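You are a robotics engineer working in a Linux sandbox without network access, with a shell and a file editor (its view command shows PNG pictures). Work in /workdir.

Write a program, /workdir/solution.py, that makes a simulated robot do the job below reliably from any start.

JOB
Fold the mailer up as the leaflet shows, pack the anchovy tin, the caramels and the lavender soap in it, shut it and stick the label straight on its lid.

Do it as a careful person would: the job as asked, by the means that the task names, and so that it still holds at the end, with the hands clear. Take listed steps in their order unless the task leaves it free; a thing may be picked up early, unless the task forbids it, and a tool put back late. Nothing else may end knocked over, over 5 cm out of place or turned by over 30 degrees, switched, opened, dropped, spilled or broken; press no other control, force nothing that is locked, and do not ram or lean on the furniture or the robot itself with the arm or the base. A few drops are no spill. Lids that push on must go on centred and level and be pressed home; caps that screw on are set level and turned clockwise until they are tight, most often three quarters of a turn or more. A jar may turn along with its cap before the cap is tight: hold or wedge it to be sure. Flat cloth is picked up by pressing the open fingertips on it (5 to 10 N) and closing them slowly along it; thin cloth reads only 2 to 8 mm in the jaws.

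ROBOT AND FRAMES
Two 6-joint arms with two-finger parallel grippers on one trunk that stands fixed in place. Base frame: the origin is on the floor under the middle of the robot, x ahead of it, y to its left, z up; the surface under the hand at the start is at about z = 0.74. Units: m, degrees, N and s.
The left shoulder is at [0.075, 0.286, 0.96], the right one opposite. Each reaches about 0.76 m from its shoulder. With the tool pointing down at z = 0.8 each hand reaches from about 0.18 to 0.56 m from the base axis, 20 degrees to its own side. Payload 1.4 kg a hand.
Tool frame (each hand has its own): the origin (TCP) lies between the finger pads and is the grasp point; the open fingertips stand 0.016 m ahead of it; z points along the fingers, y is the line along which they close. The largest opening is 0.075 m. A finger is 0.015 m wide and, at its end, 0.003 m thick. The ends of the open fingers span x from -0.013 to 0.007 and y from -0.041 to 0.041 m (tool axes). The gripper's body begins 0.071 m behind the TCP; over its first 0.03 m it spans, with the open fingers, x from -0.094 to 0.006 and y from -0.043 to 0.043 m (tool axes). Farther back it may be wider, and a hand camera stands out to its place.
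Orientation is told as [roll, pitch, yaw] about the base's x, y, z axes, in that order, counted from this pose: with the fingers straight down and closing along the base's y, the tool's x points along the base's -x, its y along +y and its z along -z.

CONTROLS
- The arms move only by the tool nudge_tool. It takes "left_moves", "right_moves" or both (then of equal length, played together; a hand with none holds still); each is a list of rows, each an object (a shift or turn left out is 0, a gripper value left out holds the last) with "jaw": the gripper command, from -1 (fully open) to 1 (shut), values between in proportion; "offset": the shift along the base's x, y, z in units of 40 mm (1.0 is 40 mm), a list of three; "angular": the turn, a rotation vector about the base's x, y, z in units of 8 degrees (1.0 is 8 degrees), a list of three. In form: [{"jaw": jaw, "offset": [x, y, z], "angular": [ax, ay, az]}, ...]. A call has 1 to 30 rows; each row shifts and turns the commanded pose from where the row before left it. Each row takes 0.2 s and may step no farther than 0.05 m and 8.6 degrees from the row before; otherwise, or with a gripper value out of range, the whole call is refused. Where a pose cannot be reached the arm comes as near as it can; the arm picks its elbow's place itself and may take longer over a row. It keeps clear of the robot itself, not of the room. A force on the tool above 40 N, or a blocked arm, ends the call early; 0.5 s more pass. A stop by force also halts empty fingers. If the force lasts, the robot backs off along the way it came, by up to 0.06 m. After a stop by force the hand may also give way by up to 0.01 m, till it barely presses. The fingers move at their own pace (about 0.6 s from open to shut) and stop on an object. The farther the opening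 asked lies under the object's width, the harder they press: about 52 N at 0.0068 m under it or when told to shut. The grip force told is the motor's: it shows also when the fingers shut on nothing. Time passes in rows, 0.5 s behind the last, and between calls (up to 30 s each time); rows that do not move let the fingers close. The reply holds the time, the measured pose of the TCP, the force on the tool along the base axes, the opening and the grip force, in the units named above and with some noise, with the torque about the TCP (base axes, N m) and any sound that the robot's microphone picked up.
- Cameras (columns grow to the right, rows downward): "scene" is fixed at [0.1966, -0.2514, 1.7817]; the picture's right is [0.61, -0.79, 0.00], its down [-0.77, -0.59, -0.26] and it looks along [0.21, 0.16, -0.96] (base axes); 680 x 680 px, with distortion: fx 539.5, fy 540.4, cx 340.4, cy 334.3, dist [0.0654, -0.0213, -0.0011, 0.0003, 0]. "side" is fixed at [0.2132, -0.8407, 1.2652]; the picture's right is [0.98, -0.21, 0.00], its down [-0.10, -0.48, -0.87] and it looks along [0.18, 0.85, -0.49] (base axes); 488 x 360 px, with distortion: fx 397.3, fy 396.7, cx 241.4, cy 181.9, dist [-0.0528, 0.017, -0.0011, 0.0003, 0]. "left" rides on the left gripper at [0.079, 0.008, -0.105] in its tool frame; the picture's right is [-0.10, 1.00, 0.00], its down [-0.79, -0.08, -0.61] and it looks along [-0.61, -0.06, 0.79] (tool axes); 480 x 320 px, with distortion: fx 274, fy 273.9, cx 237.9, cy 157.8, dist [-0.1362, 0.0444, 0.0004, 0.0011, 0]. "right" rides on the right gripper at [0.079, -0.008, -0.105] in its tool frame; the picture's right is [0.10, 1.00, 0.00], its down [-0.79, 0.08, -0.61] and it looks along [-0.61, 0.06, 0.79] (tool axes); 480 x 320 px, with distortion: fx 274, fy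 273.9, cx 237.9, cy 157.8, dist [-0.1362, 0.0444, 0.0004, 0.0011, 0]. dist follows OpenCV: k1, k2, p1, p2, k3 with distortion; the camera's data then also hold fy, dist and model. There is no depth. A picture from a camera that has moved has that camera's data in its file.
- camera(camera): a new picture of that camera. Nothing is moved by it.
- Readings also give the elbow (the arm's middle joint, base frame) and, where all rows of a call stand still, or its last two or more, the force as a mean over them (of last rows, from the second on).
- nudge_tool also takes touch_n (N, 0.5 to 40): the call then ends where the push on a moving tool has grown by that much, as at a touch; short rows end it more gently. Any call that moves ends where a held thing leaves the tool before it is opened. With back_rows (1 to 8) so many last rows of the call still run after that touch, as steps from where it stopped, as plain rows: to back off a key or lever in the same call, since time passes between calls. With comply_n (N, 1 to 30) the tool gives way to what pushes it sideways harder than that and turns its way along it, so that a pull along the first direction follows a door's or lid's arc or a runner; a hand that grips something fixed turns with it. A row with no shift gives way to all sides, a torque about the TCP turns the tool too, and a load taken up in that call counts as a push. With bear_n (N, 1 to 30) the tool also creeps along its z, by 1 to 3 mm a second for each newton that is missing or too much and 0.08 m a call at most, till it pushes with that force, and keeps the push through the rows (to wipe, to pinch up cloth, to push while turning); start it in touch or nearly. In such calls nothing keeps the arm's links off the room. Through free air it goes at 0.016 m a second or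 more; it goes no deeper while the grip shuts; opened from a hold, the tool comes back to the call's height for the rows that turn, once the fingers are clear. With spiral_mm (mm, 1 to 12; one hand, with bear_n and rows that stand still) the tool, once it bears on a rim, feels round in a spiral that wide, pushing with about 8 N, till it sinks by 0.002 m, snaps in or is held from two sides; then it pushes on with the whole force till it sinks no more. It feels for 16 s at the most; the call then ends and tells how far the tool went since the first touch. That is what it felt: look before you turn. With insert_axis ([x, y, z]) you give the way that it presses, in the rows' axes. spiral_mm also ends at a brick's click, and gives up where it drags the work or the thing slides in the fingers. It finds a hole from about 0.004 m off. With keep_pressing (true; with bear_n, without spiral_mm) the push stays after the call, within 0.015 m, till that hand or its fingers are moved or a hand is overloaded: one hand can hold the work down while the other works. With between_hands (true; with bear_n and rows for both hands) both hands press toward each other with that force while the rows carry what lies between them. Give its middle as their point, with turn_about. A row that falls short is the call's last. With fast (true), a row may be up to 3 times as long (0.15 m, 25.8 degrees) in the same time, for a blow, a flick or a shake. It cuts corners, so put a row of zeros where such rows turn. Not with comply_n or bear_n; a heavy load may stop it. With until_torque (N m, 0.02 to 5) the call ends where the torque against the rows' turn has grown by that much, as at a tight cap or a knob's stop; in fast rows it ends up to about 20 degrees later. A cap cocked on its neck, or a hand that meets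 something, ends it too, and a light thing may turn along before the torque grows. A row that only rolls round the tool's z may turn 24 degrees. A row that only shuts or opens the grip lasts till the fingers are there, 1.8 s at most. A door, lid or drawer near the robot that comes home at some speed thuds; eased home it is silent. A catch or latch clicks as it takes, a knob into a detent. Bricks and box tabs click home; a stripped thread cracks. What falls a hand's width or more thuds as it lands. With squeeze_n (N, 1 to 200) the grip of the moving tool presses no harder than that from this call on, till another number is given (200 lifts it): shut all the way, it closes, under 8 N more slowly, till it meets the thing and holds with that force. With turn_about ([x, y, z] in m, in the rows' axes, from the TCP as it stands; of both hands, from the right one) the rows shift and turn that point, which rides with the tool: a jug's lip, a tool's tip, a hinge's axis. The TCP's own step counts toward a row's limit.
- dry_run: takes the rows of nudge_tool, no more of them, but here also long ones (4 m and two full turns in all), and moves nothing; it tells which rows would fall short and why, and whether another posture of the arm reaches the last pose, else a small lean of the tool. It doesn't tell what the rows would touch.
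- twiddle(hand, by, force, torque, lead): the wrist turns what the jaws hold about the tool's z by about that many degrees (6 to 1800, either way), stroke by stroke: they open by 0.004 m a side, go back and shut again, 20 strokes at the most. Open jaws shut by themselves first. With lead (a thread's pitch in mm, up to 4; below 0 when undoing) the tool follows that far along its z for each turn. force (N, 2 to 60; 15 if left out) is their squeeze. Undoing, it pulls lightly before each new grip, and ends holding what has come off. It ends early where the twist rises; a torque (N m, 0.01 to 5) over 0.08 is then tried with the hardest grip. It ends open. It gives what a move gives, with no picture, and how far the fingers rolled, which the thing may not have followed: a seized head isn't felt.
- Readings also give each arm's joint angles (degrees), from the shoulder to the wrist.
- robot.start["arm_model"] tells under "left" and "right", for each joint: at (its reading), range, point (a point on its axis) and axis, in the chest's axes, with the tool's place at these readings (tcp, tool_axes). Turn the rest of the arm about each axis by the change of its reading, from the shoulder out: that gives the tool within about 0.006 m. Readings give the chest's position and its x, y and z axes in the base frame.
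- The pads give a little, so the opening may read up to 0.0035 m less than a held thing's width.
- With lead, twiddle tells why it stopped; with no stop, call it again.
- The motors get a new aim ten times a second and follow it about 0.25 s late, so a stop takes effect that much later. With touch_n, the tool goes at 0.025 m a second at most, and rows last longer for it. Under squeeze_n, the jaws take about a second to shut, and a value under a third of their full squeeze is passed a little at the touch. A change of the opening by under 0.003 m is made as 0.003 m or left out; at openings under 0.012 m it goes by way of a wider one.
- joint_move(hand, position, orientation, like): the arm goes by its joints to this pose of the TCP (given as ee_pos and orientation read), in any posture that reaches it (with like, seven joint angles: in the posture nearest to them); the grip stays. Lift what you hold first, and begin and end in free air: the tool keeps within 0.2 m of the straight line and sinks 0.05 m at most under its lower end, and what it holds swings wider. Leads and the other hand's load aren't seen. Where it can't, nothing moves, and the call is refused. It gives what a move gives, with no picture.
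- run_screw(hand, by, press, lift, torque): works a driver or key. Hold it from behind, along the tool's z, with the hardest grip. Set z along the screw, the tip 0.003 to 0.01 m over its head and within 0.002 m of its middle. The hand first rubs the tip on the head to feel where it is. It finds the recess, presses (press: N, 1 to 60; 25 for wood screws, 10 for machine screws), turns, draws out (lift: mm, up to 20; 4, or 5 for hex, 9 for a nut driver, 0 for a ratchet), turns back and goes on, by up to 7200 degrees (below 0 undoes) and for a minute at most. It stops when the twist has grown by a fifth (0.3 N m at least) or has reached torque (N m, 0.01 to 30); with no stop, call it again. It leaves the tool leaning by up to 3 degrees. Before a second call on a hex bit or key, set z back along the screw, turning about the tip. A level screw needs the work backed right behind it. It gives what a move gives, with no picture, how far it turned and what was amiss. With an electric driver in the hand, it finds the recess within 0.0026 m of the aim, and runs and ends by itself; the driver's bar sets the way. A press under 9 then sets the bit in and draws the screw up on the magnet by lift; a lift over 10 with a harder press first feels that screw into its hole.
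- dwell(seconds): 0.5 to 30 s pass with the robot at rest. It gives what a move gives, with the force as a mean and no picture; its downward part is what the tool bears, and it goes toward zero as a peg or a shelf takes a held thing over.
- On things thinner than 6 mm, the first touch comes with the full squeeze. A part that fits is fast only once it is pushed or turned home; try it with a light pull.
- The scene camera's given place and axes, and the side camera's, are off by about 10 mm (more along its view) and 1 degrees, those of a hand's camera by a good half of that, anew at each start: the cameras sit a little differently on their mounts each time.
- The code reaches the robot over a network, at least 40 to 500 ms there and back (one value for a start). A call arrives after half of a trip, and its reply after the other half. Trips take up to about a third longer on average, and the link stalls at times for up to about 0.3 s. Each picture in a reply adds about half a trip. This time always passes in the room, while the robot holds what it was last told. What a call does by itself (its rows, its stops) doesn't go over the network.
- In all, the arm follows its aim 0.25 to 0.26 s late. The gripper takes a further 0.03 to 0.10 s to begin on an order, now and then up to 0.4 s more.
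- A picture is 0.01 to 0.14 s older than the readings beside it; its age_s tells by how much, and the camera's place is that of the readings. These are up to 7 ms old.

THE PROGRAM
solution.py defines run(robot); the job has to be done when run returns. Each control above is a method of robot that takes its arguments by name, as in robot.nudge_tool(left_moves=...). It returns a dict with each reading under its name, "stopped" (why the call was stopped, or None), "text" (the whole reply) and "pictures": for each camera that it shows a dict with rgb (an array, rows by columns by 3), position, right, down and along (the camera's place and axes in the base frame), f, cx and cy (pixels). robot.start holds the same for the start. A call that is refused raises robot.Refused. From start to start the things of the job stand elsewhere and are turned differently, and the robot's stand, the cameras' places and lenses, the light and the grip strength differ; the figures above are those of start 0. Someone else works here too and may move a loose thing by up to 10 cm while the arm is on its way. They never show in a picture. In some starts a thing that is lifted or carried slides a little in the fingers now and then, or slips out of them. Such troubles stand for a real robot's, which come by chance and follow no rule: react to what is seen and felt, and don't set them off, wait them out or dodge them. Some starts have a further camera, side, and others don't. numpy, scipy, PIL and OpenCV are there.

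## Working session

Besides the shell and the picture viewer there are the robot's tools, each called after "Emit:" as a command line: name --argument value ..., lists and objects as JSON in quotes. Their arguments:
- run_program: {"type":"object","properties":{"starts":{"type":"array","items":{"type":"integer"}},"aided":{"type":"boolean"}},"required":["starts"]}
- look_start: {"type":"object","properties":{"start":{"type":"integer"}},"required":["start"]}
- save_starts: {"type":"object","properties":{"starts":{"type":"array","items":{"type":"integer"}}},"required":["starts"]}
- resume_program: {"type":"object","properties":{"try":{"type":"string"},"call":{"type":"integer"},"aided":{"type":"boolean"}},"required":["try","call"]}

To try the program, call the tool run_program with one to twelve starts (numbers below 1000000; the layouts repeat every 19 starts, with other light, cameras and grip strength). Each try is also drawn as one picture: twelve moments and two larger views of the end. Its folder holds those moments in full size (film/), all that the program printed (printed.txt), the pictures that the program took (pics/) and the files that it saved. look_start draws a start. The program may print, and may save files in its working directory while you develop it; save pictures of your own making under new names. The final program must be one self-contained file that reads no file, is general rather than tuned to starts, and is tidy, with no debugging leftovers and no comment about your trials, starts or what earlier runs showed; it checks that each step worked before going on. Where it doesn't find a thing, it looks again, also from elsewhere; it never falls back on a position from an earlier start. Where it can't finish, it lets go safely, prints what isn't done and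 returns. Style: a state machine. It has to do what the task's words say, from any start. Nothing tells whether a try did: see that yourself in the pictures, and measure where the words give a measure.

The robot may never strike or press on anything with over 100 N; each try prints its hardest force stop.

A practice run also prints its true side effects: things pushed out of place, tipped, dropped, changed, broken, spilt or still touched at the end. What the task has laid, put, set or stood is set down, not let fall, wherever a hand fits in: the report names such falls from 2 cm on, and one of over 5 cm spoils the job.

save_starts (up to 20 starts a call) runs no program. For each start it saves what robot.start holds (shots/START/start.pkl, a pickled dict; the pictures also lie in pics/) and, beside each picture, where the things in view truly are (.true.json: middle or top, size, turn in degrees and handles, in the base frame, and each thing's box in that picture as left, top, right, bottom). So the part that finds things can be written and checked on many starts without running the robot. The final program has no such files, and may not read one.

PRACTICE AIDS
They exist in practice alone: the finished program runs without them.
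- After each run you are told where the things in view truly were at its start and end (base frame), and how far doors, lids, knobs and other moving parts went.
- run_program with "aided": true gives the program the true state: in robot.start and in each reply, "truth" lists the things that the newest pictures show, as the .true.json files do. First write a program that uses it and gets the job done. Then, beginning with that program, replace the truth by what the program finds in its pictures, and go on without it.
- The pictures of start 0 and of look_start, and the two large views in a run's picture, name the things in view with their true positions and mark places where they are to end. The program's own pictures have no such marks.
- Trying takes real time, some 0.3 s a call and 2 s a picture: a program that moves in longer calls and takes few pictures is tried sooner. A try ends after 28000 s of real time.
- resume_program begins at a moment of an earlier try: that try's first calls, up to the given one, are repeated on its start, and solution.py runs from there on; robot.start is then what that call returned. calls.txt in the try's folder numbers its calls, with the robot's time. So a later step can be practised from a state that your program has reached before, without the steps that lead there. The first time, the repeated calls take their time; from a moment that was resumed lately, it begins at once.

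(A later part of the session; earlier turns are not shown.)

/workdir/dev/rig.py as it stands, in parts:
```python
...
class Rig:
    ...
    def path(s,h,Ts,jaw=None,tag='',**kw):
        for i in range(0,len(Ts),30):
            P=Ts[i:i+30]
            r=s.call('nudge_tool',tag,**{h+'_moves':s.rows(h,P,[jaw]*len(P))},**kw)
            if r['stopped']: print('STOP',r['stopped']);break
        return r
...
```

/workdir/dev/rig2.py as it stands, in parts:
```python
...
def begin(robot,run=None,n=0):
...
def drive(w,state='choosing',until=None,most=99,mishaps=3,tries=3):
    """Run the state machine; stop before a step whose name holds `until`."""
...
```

View /workdir/runs/119_start353/film.png

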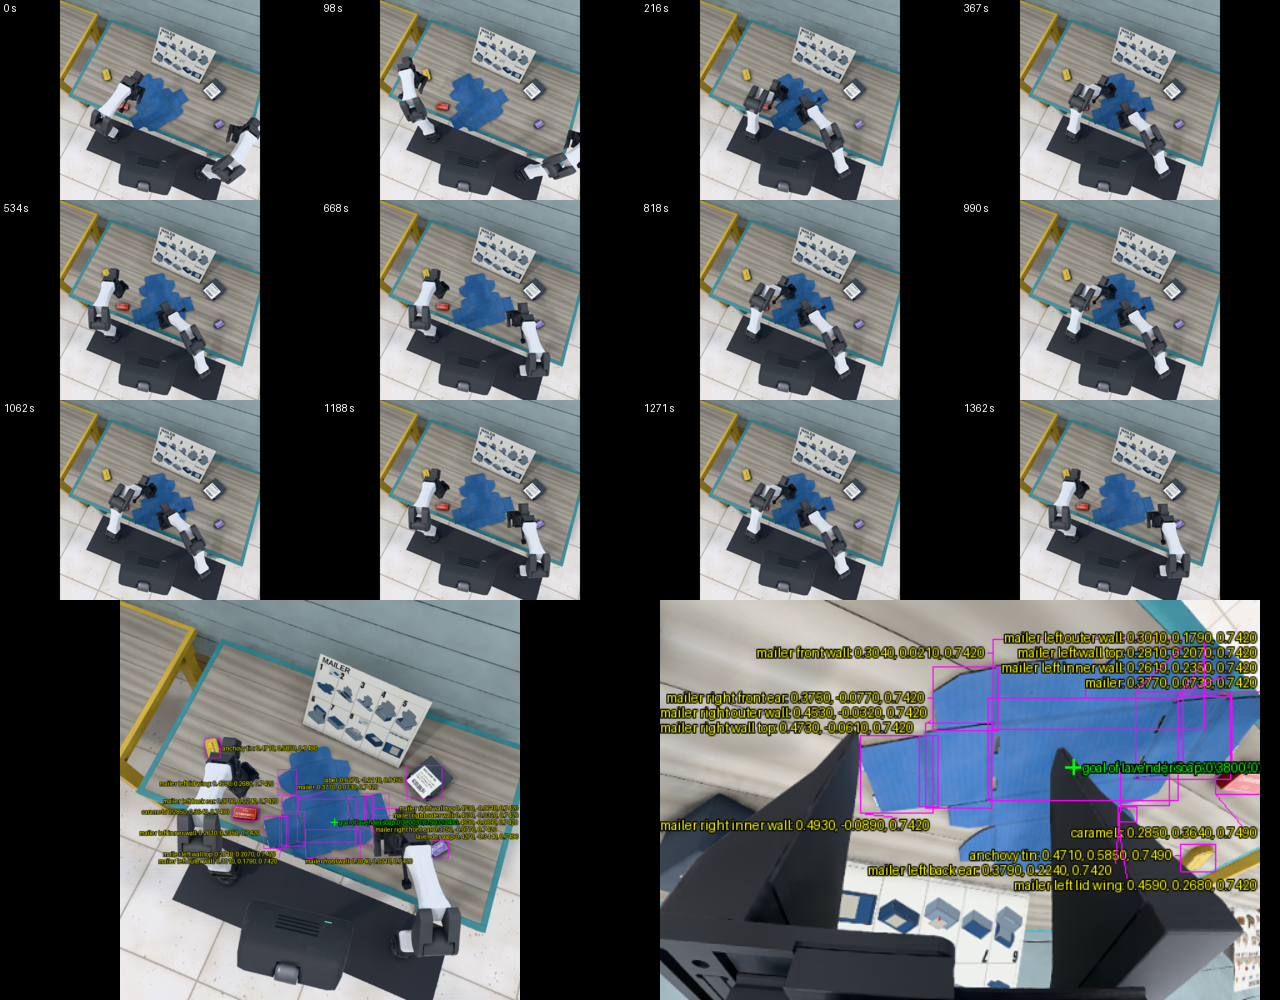

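View /workdir/runs/119_start352/film.png

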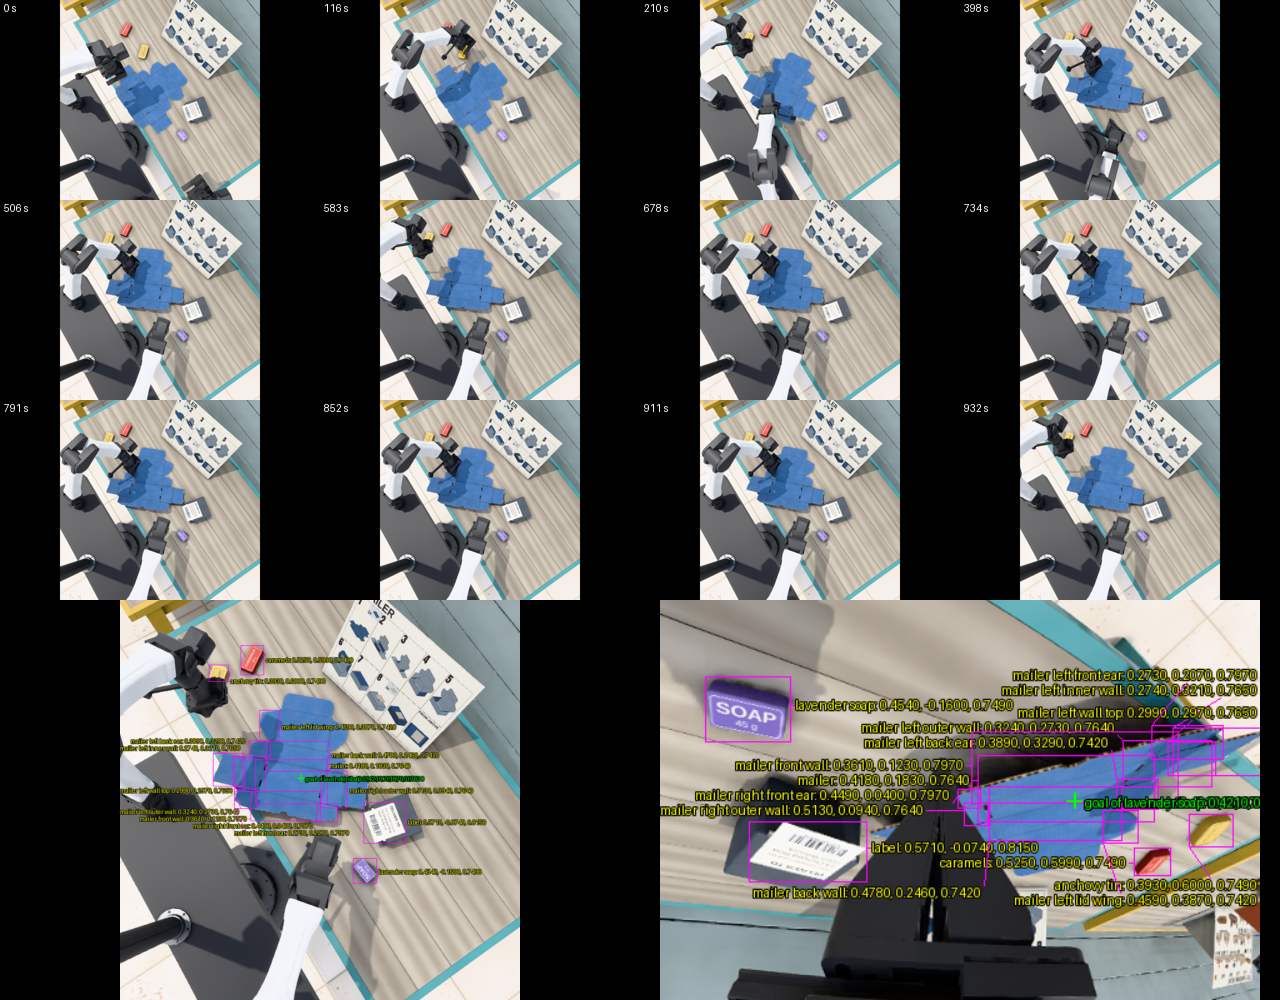

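View /workdir/runs/119_start345/film.png

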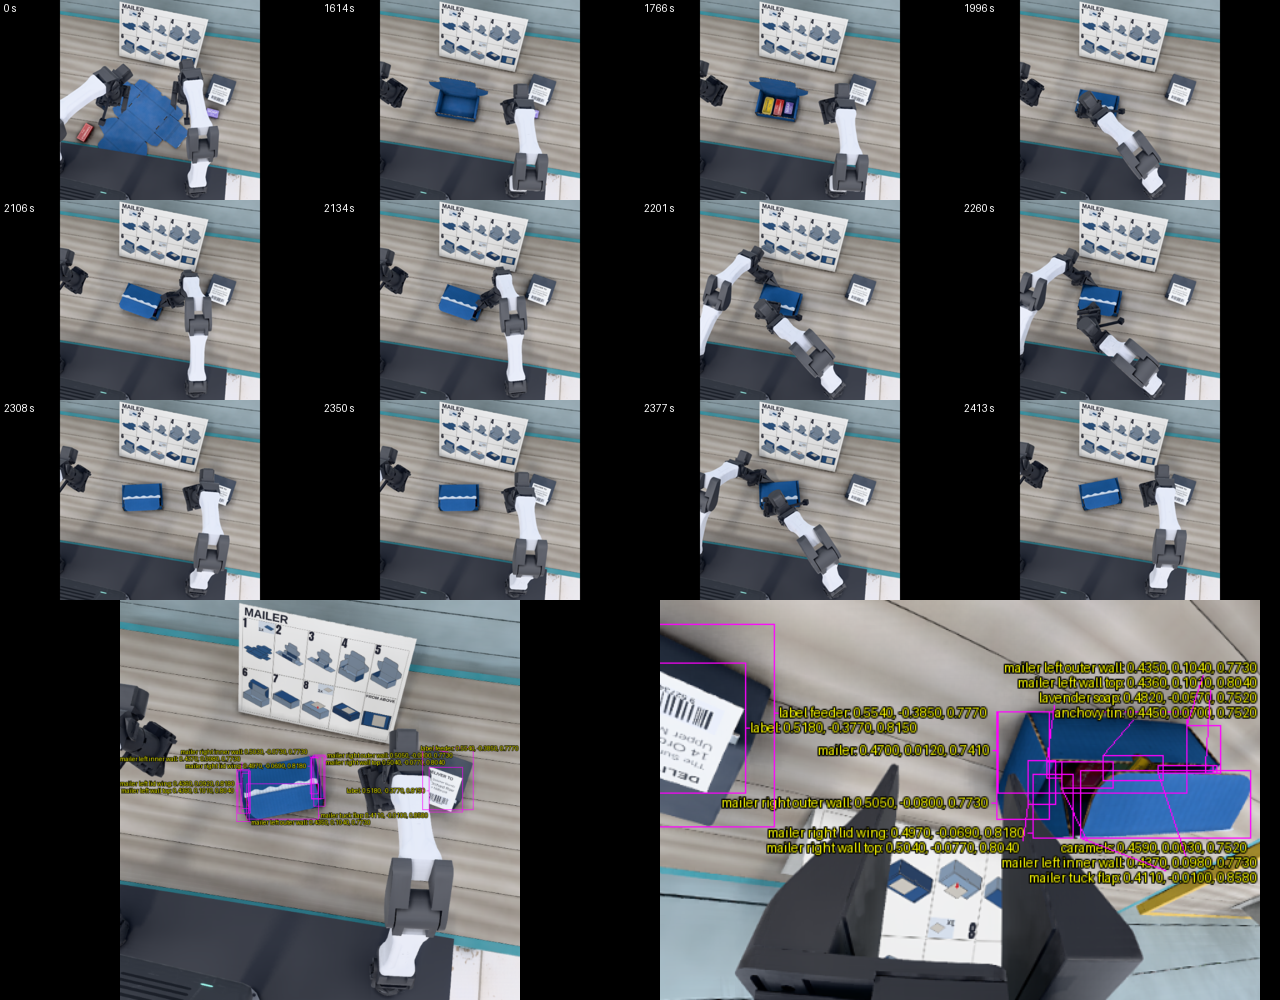

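```bash
cd /workdir; cat src/d_base.py src/g_lid.py
```

```text
# ---------------------------------------------------------------- looking and getting about

AHEAD, LEFT = np.array([1.0, 0.0, 0.0]), np.array([0.0, 1.0, 0.0])
SPINE = np.array([0.007, 0.0, 0.016])  # the end of the fingers' straight edge
SHUT_LID = {"lid": 91.2, "tuck": 88.0, "left wing": 92.0, "right wing": 92.0}
CREASING = {("back",): (0, 72), ("front",): (0, 72)}  # how far the walls may be folded after their first creasing
AREAS = {"mailer": (0.18, 0.62, -0.3, 0.38), "feeder": (0.25, 0.8, -0.65, 0.2), "leaflet": (0.5, 0.95, -0.4, 0.5),
         **{name: (0.15, 0.8, -0.62, 0.68) for name in GOODS}}
YAWS = {"mailer": np.arange(0, 360, 6), "feeder": np.arange(-70, 71, 10), "leaflet": np.arange(-32, 33, 4),
        **{name: np.arange(0, 180, 15) for name in GOODS}}


class Moved(Trouble):
    """A thing is no longer where the hand set out for."""


def jaws_at(opening):
    return 1 - 2 * opening / 0.075


def sided(hand, yaw, ahead, leftward):
    """Tool axes as given for work on the left side, mirrored for the right."""
    return aim(SIDE[hand] * yaw, ahead, SIDE[hand] * leftward)


def agreement(marks, name):
    """How many marks of a thing or a panel the pictures should show, and the share of them that they do."""
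    agreed = [ok for *owners, ok in marks if name in owners]
    return len(agreed), sum(agreed) / max(len(agreed), 1)


class Worker:
    """Looks at the things and moves the hands among them. Poses called local are in the mailer's frame."""

    def __init__(self, hands):
        self.hands, self.sight = hands, Sight(hands)
        self.angles, self.square = dict.fromkeys(CREASES, 0.0), set()
        self.loads, self.edges, self.views, self.marks = {}, [], [], []

    @property
    def box(self):
        return self.sight.pose("mailer")

    def expect(self, condition, otherwise):
        if not condition:
            raise Trouble(otherwise)

    def trace(self, text, hand=None, tip=TIP):
        pass

    # ------------------------------------------------------------ looking

    def take_views(self, cameras=None):
        """New pictures; a hand that presses on something is bent, and takes none."""
        self.views = [self.sight.view(c) for c in cameras or self.sight.cameras if c not in HANDS or length(self.hands[c].push) < 5]

    def tell_creases(self):
        self.sight.state[STATE["creases"]] = np.radians([self.angles[c] for c in CREASES])

    def fit(self, things, slack):
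        """Fit to the newest pictures; slack holds the creases that are in more doubt than usual."""
        self.tell_creases()
        return self.sight.fit(self.views, things, [0.5 if c in self.square else slack.get(c, 2.0 if self.angles[c] else 0.7) for c in CREASES])

    def search(self, thing, near=False):
        """Search the newest pictures for a thing: near its last place, or all over."""
        area, yaws, height = AREAS.get(thing), YAWS.get(thing), TABLE
        if near:
            x, y, height = self.sight.pose(thing)[:3, 3]
            area = (x - 0.14, x + 0.14, y - 0.14, y + 0.14)
            yaws = heading(self.sight.pose(thing)) + np.arange(-60, 61, 6) if thing in ("mailer", "label") else yaws
        self.tell_creases()
        pose, match = self.sight.find(self.views, thing, area, yaws, height, self.edges)
        self.trace(f"search {thing} {match:.2f}")
        return pose if match > (0.2 if thing == "leaflet" else 0.5 if thing in GOODS else 0.45) else None

    def locate(self, thing, stirred=0.0, slack={}, anywhere=False):
        """Measure a thing in the newest pictures, where it may have shifted by so much.

        Gives the share of its edges that agree, or 0 if it wasn't seen. A good whose edges glint is taken as it was found.
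        """
        sight, tries = self.sight, []
        for searching in (False, True):
            kept, known = (sight.state.copy(), sight.doubt.copy(), dict(sight.heights)), thing in sight.heights
            pose = self.search(thing, known and not anywhere) if searching else sight.pose(thing) if known else None
            if pose is not None:
                shift = 0.012 if searching else stirred
                sight.suppose(thing, pose, shift, shift * (300 if thing == "mailer" else 700))
                state, doubt, marks = self.fit([thing], slack)
                count, share = agreement(marks, thing)
                self.trace(f"locate {thing} {count} {share:.2f}")
                if count >= 8:
                    tries.append((share - 0.1 * searching, pose, state, doubt, marks))
                if searching and thing in GOODS:
                    tries.append((0.46, pose, sight.state.copy(), sight.doubt.copy(), []))
            sight.state, sight.doubt, sight.heights = kept
            if tries and tries[-1][0] > 0.72:
                break
        share, pose, state, doubt, self.marks = max(tries, key=lambda t: t[0], default=(0,) * 5)
        if share < 0.45:
            return 0.0
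        sight.heights[thing] = pose[2, 3]
        sight.accept(state, doubt)
        if thing == "mailer":
            for crease, angle in zip(CREASES, np.degrees(state[STATE["creases"]])):
                if crease not in self.square and (self.angles[crease] or crease in slack):
                    self.angles[crease] = angle
        return share

    def look(self, stirred=0.003, slack={}, cameras=None):
        """Look at the mailer. Tells whether it was seen."""
        self.take_views(cameras)
        return self.locate("mailer", stirred, slack)

    def measure(self, creases, low, high):
        """Find in the newest pictures how far some creases, which bend alike, are folded."""
        self.tell_creases()
        step, expected = 4.0 / len(creases), self.angles[creases[0]]
        angles = np.arange(low, high + 1.0, step) + 1e-3
        moving = "floor" if creases[0] == self.sight.root else creases[0]
        best = angles[(self.sight.scan(self.views, creases, angles, step, moving) - 0.04 * abs(angles - expected)).argmax()]
        new, old = self.sight.scan(self.views, creases, [best, expected], step, "floor")
        self.trace(f"scan {creases[0]} {expected:.0f} {best:.0f} {new - old:.0f}")
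        if new - old > 0.05 * abs(best - expected):
            self.angles.update(dict.fromkeys(creases, best))

    def check(self, ranges, stirred=0.003):
        """Look at the mailer after work on some creases; ranges tells for each group how far it may be folded now."""
        self.take_views()
        return self.assess(ranges, stirred)

    def assess(self, ranges, stirred):
        """Measure the creases that were worked on, and any other whose panel isn't where it should be."""
        ranges = {group: span for group, span in ranges.items() if group[0] not in self.square}
        worked, before = [crease for group in ranges for crease in group], dict(self.angles)
        seen = self.locate("mailer", stirred, dict.fromkeys(worked, 6.0))
        for group, span in ranges.items():
            self.measure(group, *span)
        seen = self.locate("mailer", 0.001 if seen else stirred, dict.fromkeys(worked, 2.5))
        if not seen:
            self.angles.update(before)
        counts = {c: agreement(self.marks, c) for c in CREASES if seen and c not in worked and c not in self.square
                  and not ("ear" in c and self.angles[c.split()[0] + " outer"] > 35)}
        strays = [crease for crease, (count, share) in counts.items() if count >= 10 and share < 0.45]
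        for crease in strays:
            self.measure((crease,), -20 * ("ear" in crease), 116)
        return self.locate("mailer", 0.001, dict.fromkeys(strays, 2.5)) if strays else seen

    def reassess(self, ranges):
        """Look at the mailer afresh: till its sides are up, it may lie on its floor or on its back; a lid may spring open."""
        sight, cases, outcomes = self.sight, [("floor", dict(self.angles), self.square)], []
        if "lid" in self.square:
            cases.append(("floor", {**self.angles, "lid": 54.0, "tuck": 58.0}, self.square - set(SHUT_LID)))
        elif 3 < max(self.angles["back"], 90 * (("back",) in ranges)):
            cases.append(("back", dict(self.angles), self.square))
        if ranges == CREASING:
            cases += [(root, {**self.angles, "back": back, "front": front}, self.square)
                      for back, front in ((33.0, 0.0), (10.0, 38.0), (10.0, 0.0)) for root in ("back", "floor")]
        self.take_views()
        for sight.root, self.angles, self.square in cases:
            kept = sight.state.copy(), sight.doubt.copy()
            share = self.assess(ranges, 0.008) + 0.03 * (not outcomes)
            self.trace(f"case {sight.root} {self.angles['lid']:.0f} {share:.2f}")
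            outcomes.append((share, sight.root, sight.state, sight.doubt, self.angles, self.square))
            sight.state, sight.doubt = kept
            if share > 0.85:
                break
        share, sight.root, state, doubt, self.angles, self.square = max(outcomes, key=lambda outcome: outcome[0])
        sight.accept(state, doubt)
        return share > 0.4

    # ------------------------------------------------------------ getting about

    def solid(self, thing):
        """A slab that covers a thing other than the mailer."""
        pose = self.sight.pose(thing)
        if thing == "feeder":
            return Slab(pose, np.vstack([FEEDER, LABEL]), FEEDER_TOP + 0.002)
        if thing == "leaflet":
            return Slab(pose @ LEAFLET @ frame(-0.05 * UP), rectangle(0.3, 0.425) + [0.148, 0], 0.05)
        return Slab(pose, rectangle(*GOODS[thing]["size"][:2]), GOODS[thing]["size"][2])

    def solids(self, *but):
        return [self.solid(thing) for thing in self.sight.heights if thing not in ("mailer", "label") + but]

    def panels(self):
        """The local pose of each panel."""
        poses = folded(self.angles)
        return {name: inverse(poses[self.sight.root]) @ poses[name] for name in PANELS}

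    def outline(self):
        """Local points along the edges of the panels."""
        panels = self.panels()
        return np.vstack([place(panels[p.name], np.vstack([p.corners, p.marks[1::3, :3]])) for p in PARTS if p.thing == "mailer"])

    def router(self, hand, jaw=None, but=()):
        opening = self.hands[hand].opening if jaw is None else 0.075 * (1 - jaw) / 2
        raised = [Slab(self.box @ T, PANELS[name][3], CARD) for name, T in self.panels().items() if abs(T[2, 2] - 1) + abs(T[2, 3]) > 0.003]
        return Router(self.hands, hand, raised + self.solids(*but), opening, self.loads.get(hand))

    def rise(self, hand, height):
        """Lift a hand to a height: straight up, or where its arm is stretched, toward the shoulder."""
        arm = self.hands[hand]
        lift, inward = TABLE + height - place(arm.goal, TIP)[2], unit((arm.points[0] - arm.goal[:3, 3]) * [1, 1, 0])
        if lift > 0.002:
            ends = [shifted(arm.goal, lift * (UP + share * inward)) for share in (0, 0.3, 0.7)]
            self.hands.go(hand, max(ends, key=lambda T: min(arm.slack(arm.posture(T)), 0.0)))

    def travel(self, hand, pose, height, jaw=None):
        """To a pose, by way of a height over the table."""
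        self.rise(hand, min(height, 0.1))
        self.hands.anchor(hand)
        router, fall = self.router(hand, jaw), max(0.0, TABLE + height - place(pose, TIP)[2])
        ways = [way * fall * share for share in (1, 0.5) for way in (UP, UP / 2 + pose[:3, 2] / min(2 * pose[2, 2], -1), pose[:3, 2] / min(pose[2, 2], -0.5))]
        above = max((shifted(pose, way) for way in ways), key=lambda T: min(0.012, router.room(line(pose, T, 0.02)).min()))
        self.trace(f"room {hand[0]} {router.room(line(pose, above, 0.02) + [pose]).min() * 1e3:.0f}")
        self.hands.go(hand, *router.route(above), pose, jaw=jaw, rest=1, free=True)

    def reach(self, hand, local, height, jaw=None):
        self.travel(hand, self.box @ local, height, jaw)

    def approach(self, hand, local, height, jaw=None):
        """Travel to a local pose, and make sure there that the mailer has stayed."""
        aimed = self.box @ local
        self.reach(hand, local, height, jaw)
        seen = self.look(cameras=["scene", *HANDS]) or self.look(0.01)
        if not seen or length((self.box @ local - aimed)[:3, 3]) > 0.012:
            raise Moved("the mailer has moved")
        if length(gap(self.box @ local, self.hands[hand].goal)[:3]) > 0.0015:
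            self.go(hand, local, step=0.004, rest=1, free=True)

    def park(self, hand):
        """Wait beside the mailer, with the camera on it."""
        x, y = self.box[:2, 3]
        pose = tip_at([max(x - 0.07, 0.29), y + SIDE[hand] * 0.25, TABLE + 0.16], sided(hand, -25, 8, -14))
        if length(gap(pose, self.hands[hand].goal)) > 0.04:
            self.travel(hand, pose, 0.12)

    def go(self, hand, *poses, push=None, **options):
        """Straight lines through local poses, with a local push."""
        self.hands.go(hand, *[self.box @ T for T in poses], push=None if push is None else self.box[:3, :3] @ push, **options)

    def follow(self, paths, jaws=None, pushes={}, **options):
        """Paths of local poses, with local pushes."""
        self.hands.follow({h: [self.box @ T for T in path] for h, path in paths.items()}, jaws,
                          pushes={h: np.asarray(p) @ self.box[:3, :3].T for h, p in pushes.items()}, **options)

    def press(self, hand, push, rows=3):
        self.hands.press(hand, self.box[:3, :3] @ push, rows)

    def take_along(self, hands, shifts):
        """Move a thing on which these hands press over the table, by a stack of ever greater shifts."""
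        arms = {h: self.hands[h] for h in hands}
        paths = {h: shifts @ tip_at(place(arm.pose, arm.contact), arm.goal[:3, :3], arm.contact) for h, arm in arms.items()}
        drags = {h: 2 * unit(np.gradient(place(paths[h], arm.contact), axis=0) + 1e-9) for h, arm in arms.items()}
        self.hands.follow(paths, pushes={h: drags[h] - 4 * UP for h in arms}, rest=2)
        summed = np.zeros((len(arms), 3))
        for _ in range(4):
            lags = np.array([place(arm.goal, arm.contact) - place(arm.pose, arm.contact) for arm in arms.values()]) * [1, 1, 0]
            self.trace(f"lags {lags[:, :2].ravel() * 1e3}")
            if length(lags).max() < 0.003:
                break
            for arm, lag, more in zip(arms.values(), lags, 150 * summed):
                arm.push = 2 * lag / max(length(lag), 0.004) + more - (4 + 0.6 * length(more)) * UP
            summed += np.clip(lags, -0.008, 0.008)
            self.hands.send({h: [arm.correct()] * 3 for h, arm in arms.items()})

    def lift_off(self, hands):
        arms = {h: self.hands[h] for h in hands}
        self.hands.follow({h: [arm.goal] * 2 for h, arm in arms.items()}, pushes=dict.fromkeys(arms, -3 * UP))
        self.hands.follow({h: line(arm.goal, shifted(arm.goal, 0.025 * UP), 0.008) for h, arm in arms.items()})
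        for arm in arms.values():
            arm.contact = TIP
< truncated lines 276-286 >
..."""Look at the blank from many sides, which tells the errors of the arm and of its camera."""
        views, mount = [], self.sight.view(hand).mount
        for swing in ((0, 0, 0), (-40, 22, 5), (-95, 8, -12), (-55, -6, -38), (0, 25, -20), (35, 8, -48), (85, 0, -35), (50, -10, -15)):
            R, router = sided(hand, *swing), self.router(hand, OPEN)
            ray = R @ unit([-0.42, 0, 1])
            target = place(self.box, [0.05, 0, 0])
            poses = [tip_at(target + shift - far * ray, R, mount[:3, 3]) for far in (0.3, 0.35)
                     for shift in np.array([(x, SIDE[hand] * y, 0) for y in (0, 0.06, 0.12) for x in (0, -0.05, 0.05, -0.1)])]
            poses = [T for T, room in zip(poses, router.room(poses)) if room > 0.025 and place(T, TIP)[2] > TABLE + 0.115]
            if poses:
                self.hands.go(hand, *router.route(poses[0]), rest=1, free=True)
                self.look(cameras=[hand], stirred=0.0001)
                views += self.views
        self.expect(len(views) > 3, f"the {hand} hand can't look at the blank")
        self.sight.find_fingertips(hand, views)

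    def seek(self, things):
        """Find things, from one place after another till all are found."""
        for x, y in ((0.28, 0.5), (0.26, 0.34), (0.24, 0.57), (0.37, 0.24)):
            for hand in sorted(HANDS, key=lambda h: -SIDE[h] * self.hands[h].tip[1]):
                self.stand_aside(hand, x, y)
            self.take_views()
            self.edges = max(self.edges, self.sight.table_edges(self.views[0]), key=len)
            if "leaflet" in things and self.search("leaflet") is not None:
                self.sight.suppose("leaflet", self.search("leaflet"))
            things = [t for t in things if not (t in self.sight.heights if t == "leaflet" else self.locate(t, 0.004, anywhere=True))]
            if not things:
                return
        self.expect(things == ["leaflet"], f"not found: {', '.join(things)}")

    def survey(self):
        self.hands.limber()
        self.seek(["mailer"])
        for hand in HANDS:
            self.calibrate(hand)
            self.stand_aside(hand)
        self.seek(["mailer", "feeder", "leaflet", *GOODS])


# ---------------------------------------------------------------- the lid and the label

LID_TOP = 0.0657
TUCKED = 118.0  # the angle at which the flap passes well inside the front wall
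# Stops on the way to shutting the lid: the angles of the lid and the flap; how far (mm) from their crease the one
# fingertip lies on the flap, and the other down the lid and off it; and the push (N) down the lid and into it.
TUCKING = [[0, 44, 38, -26, 16, 0, 0], [2, 63, 36, -14, 16, 1.2, 0], [6, 80, 35, -2, 14, 2.8, -0.3], [9, 96, 34, 12, 7, 3.7, -0.5],
           [12, 102, 34, 22, 0, 4, -0.3], [30, 108, 34, 24, 0, 3.6, 2.0], [45, TUCKED, 34, 27, 0, 2.8, 2.0], [68, TUCKED, 33, 27, 0, 2.2, 2.0]]
PRESSING = [[73, 75, 27, 26, 0, 0.5, 3], [81, 25, 22, 25, 0, 0, 3.5], [91, -8, 22, 24, 0, 0, 7]]
LABEL_PLACE = frame([0.0, -0.02, LID_TOP])  # as the leaflet shows it from above


def across(tilt, lean=30.0):
    """Axes of the right tool with its jaws across the lid's edge."""
    return aim(0, tilt, 0) @ DOWN @ aim(90, 0, lean)


class Closer(Packer):
    """The moves that shut the mailer and label it."""

    peeled = labelled = askew = False

    def fold_wing(self, hand, fold):
        s, wing, helper = SIDE[hand], hand + " wing", OTHER[hand]
        swings = [(48, -6, -32), (46, -2, -31), (40, 39, -30)]

        def station(a):
            lid = self.angles["lid"] + np.interp(a, [0, 18, 45, 90, 155], [0, 11, 8, 2, -5])
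            T = folded({**self.angles, wing: a, "lid": lid})[wing]
            R = sided(hand, *[np.interp(a, [0, 75, 155], k) for k in zip(*swings)])
            return tip_at(place(T, [0.176, s * 0.129, -0.005]), R), T[:3, 2], np.zeros(3)

        self.hold_side(helper, 14, -0.015)
        self.approach(hand, shifted(station(self.angles[wing] - 18)[0], [0, 0.04 * s, 0.01]), 0.12, SHUT)
        self.go(hand, station(self.angles[wing] - 18)[0], step=0.012, rest=1, free=True)
        self.hands.settle(hand)
        force = self.swing(hand, wing, fold, station, 2.0, most=4.5, step=10, gain=100)
        self.set_crease(hand, wing, station, min(force, 1.5))
        self.leave(hand, -0.012 * station(self.angles[wing])[1], 0.06)
        self.let_go(helper)

    def crease_tuck(self, fold):
        """Pinch the tuck flap and turn it forward about its crease, while the lid is bent back."""
        def pinched(lid, tuck, depth=0.25):
            T = folded({**self.angles, "lid": lid, "tuck": tuck})["tuck"]
            return tip_at(place(T, [depth, 0.0, CARD / 2]), across(self.angles["back"] - 90 + lid + tuck, 34))

        def bend(*stops):
            for last, stop in zip(stops, stops[1:]):
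                marks = np.linspace(last, stop, 7)[1:]
                self.angles.update(lid=stop[0], tuck=stop[1])
                self.follow({"right": [pinched(*m[:2]) for m in marks]}, pushes={"right": [m[2] * AHEAD for m in marks]})
                self.trace(f"bent {stop}", "right")

        self.hold_side("left", 14, -0.015)
        self.approach("right", shifted(pinched(self.angles["lid"], self.angles["tuck"], 0.257), -0.1 * LEFT), 0.15, jaws_at(0.04))
        lid, tuck = self.angles["lid"], self.angles["tuck"]
        self.go("right", pinched(lid, tuck), step=0.012, rest=1, free=True)
        self.hands.settle("right")
        self.hands.grip("right", SHUT, squeeze_n=30)
        self.trace(f"pinched {self.hands['right'].opening}", "right")
        bend((lid, tuck, 0), *[stop for stop in ((-3, 28, 2.2), (-10, 66, 3.0)) if stop[1] > tuck + 10], (-22, fold, 3.4))
        self.hands.wait(8)
        self.folds["tuck"] = fold
        bend((-22, fold, 3.4), (-8, 78, 1.2), (2, 58, -0.5))
        self.hands.grip("right", jaws_at(0.03), squeeze_n=200)
        self.go("right", pinched(0, 58, 0.305), step=0.015)
        self.let_go("left")

    def flap_is_in(self):
        """Whether the end of the tuck flap lies inside the front wall; pictures show it wherever it is outside."""
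        x, _, z = place(folded(self.angles)["tuck"], [0.2928, 0, CARD / 2])
        return x > -0.061 and z < 0.057

    def back_up(self):
        """Set the left fingers behind the mailer, so that it can't slide away."""
        pose = tip_at([0.0645, 0.025, 0.05], rz(-11) @ sided("left", 90, 0, -43))
        self.approach("left", shifted(pose, 0.015 * AHEAD), 0.1, SHUT)
        self.go("left", pose, step=0.004, rest=1, free=True)

    def forked(self, stop):
        """The local pose, the jaws and the push of the right hand at a stop on the way to shutting the lid."""
        panels = folded({**self.angles, "lid": stop[0], "tuck": stop[1]})
        lead = place(panels["tuck"], [0.2368 + stop[2] / 1000, 0.015, 0])
        trail = place(panels["lid"], [0.2368 - stop[3] / 1000, 0.015, -stop[4] / 1000])
        R = across(np.degrees(np.arctan2(trail[2] - lead[2], trail[0] - lead[0])))
        return tip_at((lead + trail) / 2, R), jaws_at(length(lead - trail)), panels["lid"][:3, :3] @ [-stop[5], 0, stop[6]]

    def fork_at(self, stop):
        pose, jaw, _ = self.forked(stop)
        self.approach("right", pose, 0.205, jaw)
        self.hands.settle("right")

    def fork_through(self, *stops):
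        for last, stop in zip(stops, stops[1:]):
            poses, jaws, pushes = zip(*[self.forked(k) for k in np.linspace(last, stop, 5)[1:]])
            self.angles.update(lid=stop[0], tuck=np.clip(stop[1], 90, TUCKED))
            self.follow({"right": poses}, {"right": jaws}, {"right": pushes}, squeeze_n=20)
            self.trace(f"forked {np.round(stop, 1)} {self.hands['right'].opening}", "right")

    def tuck_in(self):
        """Bend the flap no farther than it takes to get it in: its spring holds the lid shut. Gives the last stop."""
        stops, slant, ranges = np.array(TUCKING), self.angles["lid"], {("lid",): (36, 84), ("tuck",): (60, 136)}
        if slant > 15:  # a lid that has been down before stays part way, and resists less
            self.back_up()
            bent = np.maximum(stops[:, 0], slant)
            stops[:, 6] -= 0.07 * (np.minimum(stops[:, 0], 33) - np.minimum(bent - slant, 33))
            stops[:, 0] = bent
        self.fork_at(stops[0])
        self.fork_through(*stops[:-1])
        for _ in range(2):
            self.check(ranges)
            last, lack = stops[-2].copy(), TUCKED - self.angles["tuck"]
            self.trace(f"flap {self.angles['lid']:.0f} {self.angles['tuck']:.0f}")
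            if lack < 5:
                break
            stops[-2:, 1] += min(lack, 10)
            stops[-2:, 5] += 0.05 * min(lack, 10)
            self.fork_through(last, stops[-2])
        self.fork_through(*stops[-2:])
        self.check(ranges)
        self.trace(f"flap {self.angles['lid']:.0f} {self.angles['tuck']:.0f} {self.flap_is_in()}")
        self.expect(self.flap_is_in(), "the tuck flap hasn't gone in")
        return stops[-1]

    def shut_lid(self):
        """Lead the open right fingertips, one on the tuck flap and one behind the lid; then press the lid home with both."""
        if self.angles["lid"] > 66:  # only a flap that is in holds the lid so low
            stops = [[60, *PRESSING[1][1:5], 0, 0], *PRESSING[1:]]
            self.fork_at(stops[0])
        else:
            stops = [self.tuck_in(), *PRESSING]
        self.fork_through(*stops)
        for force in (7, 13, 19):
            self.press("right", -force * UP, 4)
            proud = self.hands["right"].tip[2] - place(self.hands["right"].goal, TIP)[2]
            self.trace(f"pressed {force}", "right")
            if proud < 0.004:
                self.hands.wait(15)
                self.square |= set(SHUT_LID)
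                self.angles.update(SHUT_LID)
                break
        self.let_go("right", 0.05)

    def at_feeder(self, tilt, lean):
        """Poses before the free end of the label, on the way to it, on it, and as it comes off."""
        return [self.sight.pose("feeder") @ tip_at([x, 0, z], across(tilt + more, lean))
                for x, z, more in ((-0.075, 0.078, 0), (-0.06, 0.076, 0), (-0.032, 0.073, 0), (-0.034, 0.095, 0), (-0.03, 0.125, 0), (-0.03, 0.165, 5))]

    def label_grip(self):
        """The tilt and the lean with which the right hand has room at the feeder."""
        if not self.peeled:
            router = Router(self.hands, "right", self.solids("feeder", *GOODS), 0.03)
            self.pinch = max(((tilt, lean) for tilt in (50, 45, 56, 40, 35, 30, 25) for lean in (-15, -30, 0, 15)),
                             key=lambda way: min(0.015, router.room(self.at_feeder(*way)).min()))
        return self.pinch

    @property
    def peeling(self):
        """The poses at the feeder that are yet to come."""
        return [] if self.peeled else self.at_feeder(*self.pinch)[:3]

    def peel_label(self, tilt, lean):
        """Pinch the free end of the label and draw it off the feeder."""
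        aimed = self.at_feeder(tilt, lean)[0]
        self.travel("right", aimed, 0.11, jaws_at(0.03))
        self.take_views(["right", "scene"])
        seen, poses = self.locate("feeder", 0.001), self.at_feeder(tilt, lean)
        if not seen or length((poses[0] - aimed)[:3, 3]) > 0.012:
            raise Moved("the label feeder has moved")
        self.hands.go("right", *poses[1:3], step=0.006, rest=1, free=True)
        self.hands.settle("right")
        self.hands.grip("right", SHUT, squeeze_n=20)
        self.trace(f"pinched {self.hands['right'].opening}", "right")
        self.hands.go("right", *poses[3:], step=0.005, rest=1)
        self.take_views()
        left = agreement(self.fit(["feeder"], {})[2], "feeder")[1]
        self.trace(f"peeled {left}", "right")
        self.expect(left < 0.5, "the label has stayed on the feeder")
        self.peeled = True
        self.loads["right"] = place(inverse(tip_at([0, 0, 0], across(90, lean))), [[x, y, 0] for x in (0.03, 0.07) for y in (-0.04, 0.04)])

    def lay_label(self, lean):
        """Set the far edge of the label on the lid, and lower the rest about it."""
        tilt = np.interp(lean, [-30, -15], [45, 55])

        def arc(a):
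            return LABEL_PLACE @ tip_at([0.041 - 0.073 * np.cos(np.radians(a)), 0, 0.073 * np.sin(np.radians(a))], across(tilt, lean))

        self.approach("right", shifted(arc(97 - tilt), 0.025 * UP), 0.16)
        self.go("right", shifted(arc(97 - tilt), 0.008 * UP), step=0.008, rest=1, free=True)
        self.hands.settle("right")
        self.follow({"right": [arc(a) for a in np.linspace(97 - tilt, 22, 8)]}, rest=1)
        self.follow({"right": [arc(a) for a in np.linspace(22, 3, 8)]}, pushes={"right": -1.5 * UP}, rest=1)
        self.loads.pop("right", None)
        self.go("right", shifted(arc(3), [0.004, 0, 0.006]), step=0.002, jaw=jaws_at(0.014), squeeze_n=200, rest=2)
        self.go("right", shifted(arc(3), [-0.012, 0, 0.008]), step=0.002, rest=2)
        self.go("right", shifted(arc(3), [-0.035, 0, 0.012]), step=0.003, rest=2)
        self.go("right", LABEL_PLACE @ tip_at([-0.06, 0, 0.06], across(35, max(lean, -20))), rest=1, free=True)

    def dab_label(self, where=LABEL_PLACE):
        """Press the label on all over with the open fingertips, from its far edge to its near one."""
        def at(x, z):
            return where @ tip_at([x, 0, z], aim(0, 12, 0), SPINE)

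        self.approach("right", at(0.036, 0.03), 0.11, jaws_at(0.022))
        for opening in (0.022, 0.066):
            self.go("right", at(0.036, 0.012), jaw=jaws_at(opening), rest=2)
            for x in np.linspace(0.039, -0.041, 8):
                self.follow({"right": [at(x, z) for z in (0.008, 0.003, 0, 0, 0, 0, 0.002, 0.008)]},
                            pushes={"right": [-force * UP for force in (0, 0, 3, 8, 8, 8, 0, 0)]})
        self.go("right", at(-0.041, 0.055))

    def find_label(self):
        """The local pose of the label, if it lies on the lid."""
        self.look(0.006)
        self.sight.suppose("label", self.box @ shifted(LABEL_PLACE, 0.001 * UP))
        where = inverse(self.box) @ self.sight.pose("label") if self.locate("label", 0.004) else None
        del self.sight.heights["label"]
        return where if where is not None and length(where[:2, 3]) < 0.06 else None

    def stick_label(self, tilt, lean):
        self.stand_aside("left")
        if not self.peeled:
            self.peel_label(tilt, lean)
        where = None if "right" in self.loads else self.find_label()
        if where is None:
            self.lay_label(lean)
            where = self.find_label()
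        self.dab_label(LABEL_PLACE if where is None else frame([*where[:2, 3], LID_TOP], rz(wrap(heading(where), 90))))
        self.park("right")
        where = self.find_label()
        self.expect(where is not None, "the label isn't on the lid")
        self.labelled, self.askew = True, bool(abs(wrap(heading(where), 90)) > 6)
```

```bash
cd /workdir/dev; cat devrun.py | head -70; cat > /workdir/solution.py <<'EOT'
import sys; sys.path.insert(0,'/workdir/dev')
from rig2 import *
def run(robot):
    w,spy=begin(robot); drive(w,'surveying',until='raise the back',mishaps=0,tries=1)
EOT
nproc
```

```text
"""Development harness: loads src/*.py into one namespace, logs calls, snapshots for resuming."""
import glob, pickle, sys, types, os, numpy as np
def load_src():
    if 'sol' in sys.modules: return sys.modules['sol']
    m=types.ModuleType('sol');sys.modules['sol']=m
    for f in sorted(glob.glob('/workdir/src/*.py')):
        exec(compile(open(f).read(),f,'exec'),m.__dict__)
    return m
S=load_src()
np.set_printoptions(precision=1,suppress=True,linewidth=200)
class Spy:
    """Wraps the robot: counts calls, keeps truth, logs."""
    def __init__(s,robot,n=0):
        s._r=robot;s.start=robot.start;s.Refused=robot.Refused;s.n=n;s.log=open('log.pkl','wb');s.truth={t['name']:t for t in robot.start.get('truth',[])};s.fresh=set(s.truth);s.hook=None
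    def __getattr__(s,name):
        def f(**kw):
            r=getattr(s._r,name)(**kw);s.n+=1
            for t in r.get('truth',[]): s.truth[t['name']]=t
            s.fresh={t['name'] for t in r.get('truth',[])}
            for t in r.get('truth',[]):
                w=t['name'].split()
                if w[-1]=='ear' and f'mailer {w[2]} wall' not in s.fresh and f'mailer {w[2]} wall' in s.truth and abs(t['axis'][2])>0.3:
                    a=np.array(t['axis'])*np.sign(t['axis'][2]);n=f'mailer {w[2]} wall';y=np.radians(s.truth['mailer']['yaw']+90)
                    s.truth[n]={**s.truth[n],'now':np.degrees(np.arctan2(a[2],(a[0]*np.cos(y)+a[1]*np.sin(y))*(1 if w[2]=='back' else -1)))};s.fresh.add(n)
            pickle.dump(dict(n=s.n,name=name,kw=kw,r={k:v for k,v in r.items() if k!='pictures'}),s.log);s.log.flush()
            if r.get('stopped'): print(f'   [{s.n}] STOPPED',r['stopped'])
            for l in r['text'].split('\n'):
                if l.split(':')[0] in ('sound','heard','sounds','note') or 'short' in l: print(f'   [{s.n}] >>',l[:200])
            return r
        return f
    def angles(s):
        ab=lambda n:''.join(w[0] for w in n.split()[1:]).upper()
        return ' '.join(f"{ab(n)}={t['now']:.0f}{'' if n in s.fresh else '?'}" for n,t in sorted(s.truth.items()) if 'now' in t and abs(t['now'])>2.5)
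    def box(s):
        m=s.truth.get('mailer');return m and '%.0f %.0f %.0f y%.0f t%.0f'%(*np.array(m['centre'])*1e3,m['yaw']+90,m['tilt'])
def snap(obj,hands):
    spy=hands.robot;hands.robot=None
    pickle.dump(obj,open(f'ctx_{spy.n}.pkl','wb'));hands.robot=spy
    print(f'--- snapshot at call {spy.n}')
def restore(run,n):
    return pickle.load(open(glob.glob(f'/workdir/runs/{run}')[0]+f'/ctx_{n}.pkl','rb'))
def show(hs,h,msg='',B=None):
    a=hs[h];B=np.eye(4) if B is None else B
    tip=S.place(S.inverse(B),a.tip)*1e3;m=a.miss()
    print(f"[{hs.robot.n}] {msg} {h[0]} tip {tip} miss {B[:3,:3].T@m[:3]*1e3} felt {B[:3,:3].T@a.felt()} | {hs.robot.angles()} | {hs.robot.box()}")
def TOP():
    c=S.Folder
    while c.__subclasses__(): c=c.__subclasses__()[0]
    return c

def stream(path):
    out=[];f=open(path,'rb')
    while True:
        try: out.append(pickle.load(f))
        except EOFError: break
    return out[0] if len(out)==1 and isinstance(out[0],list) else out
2
```

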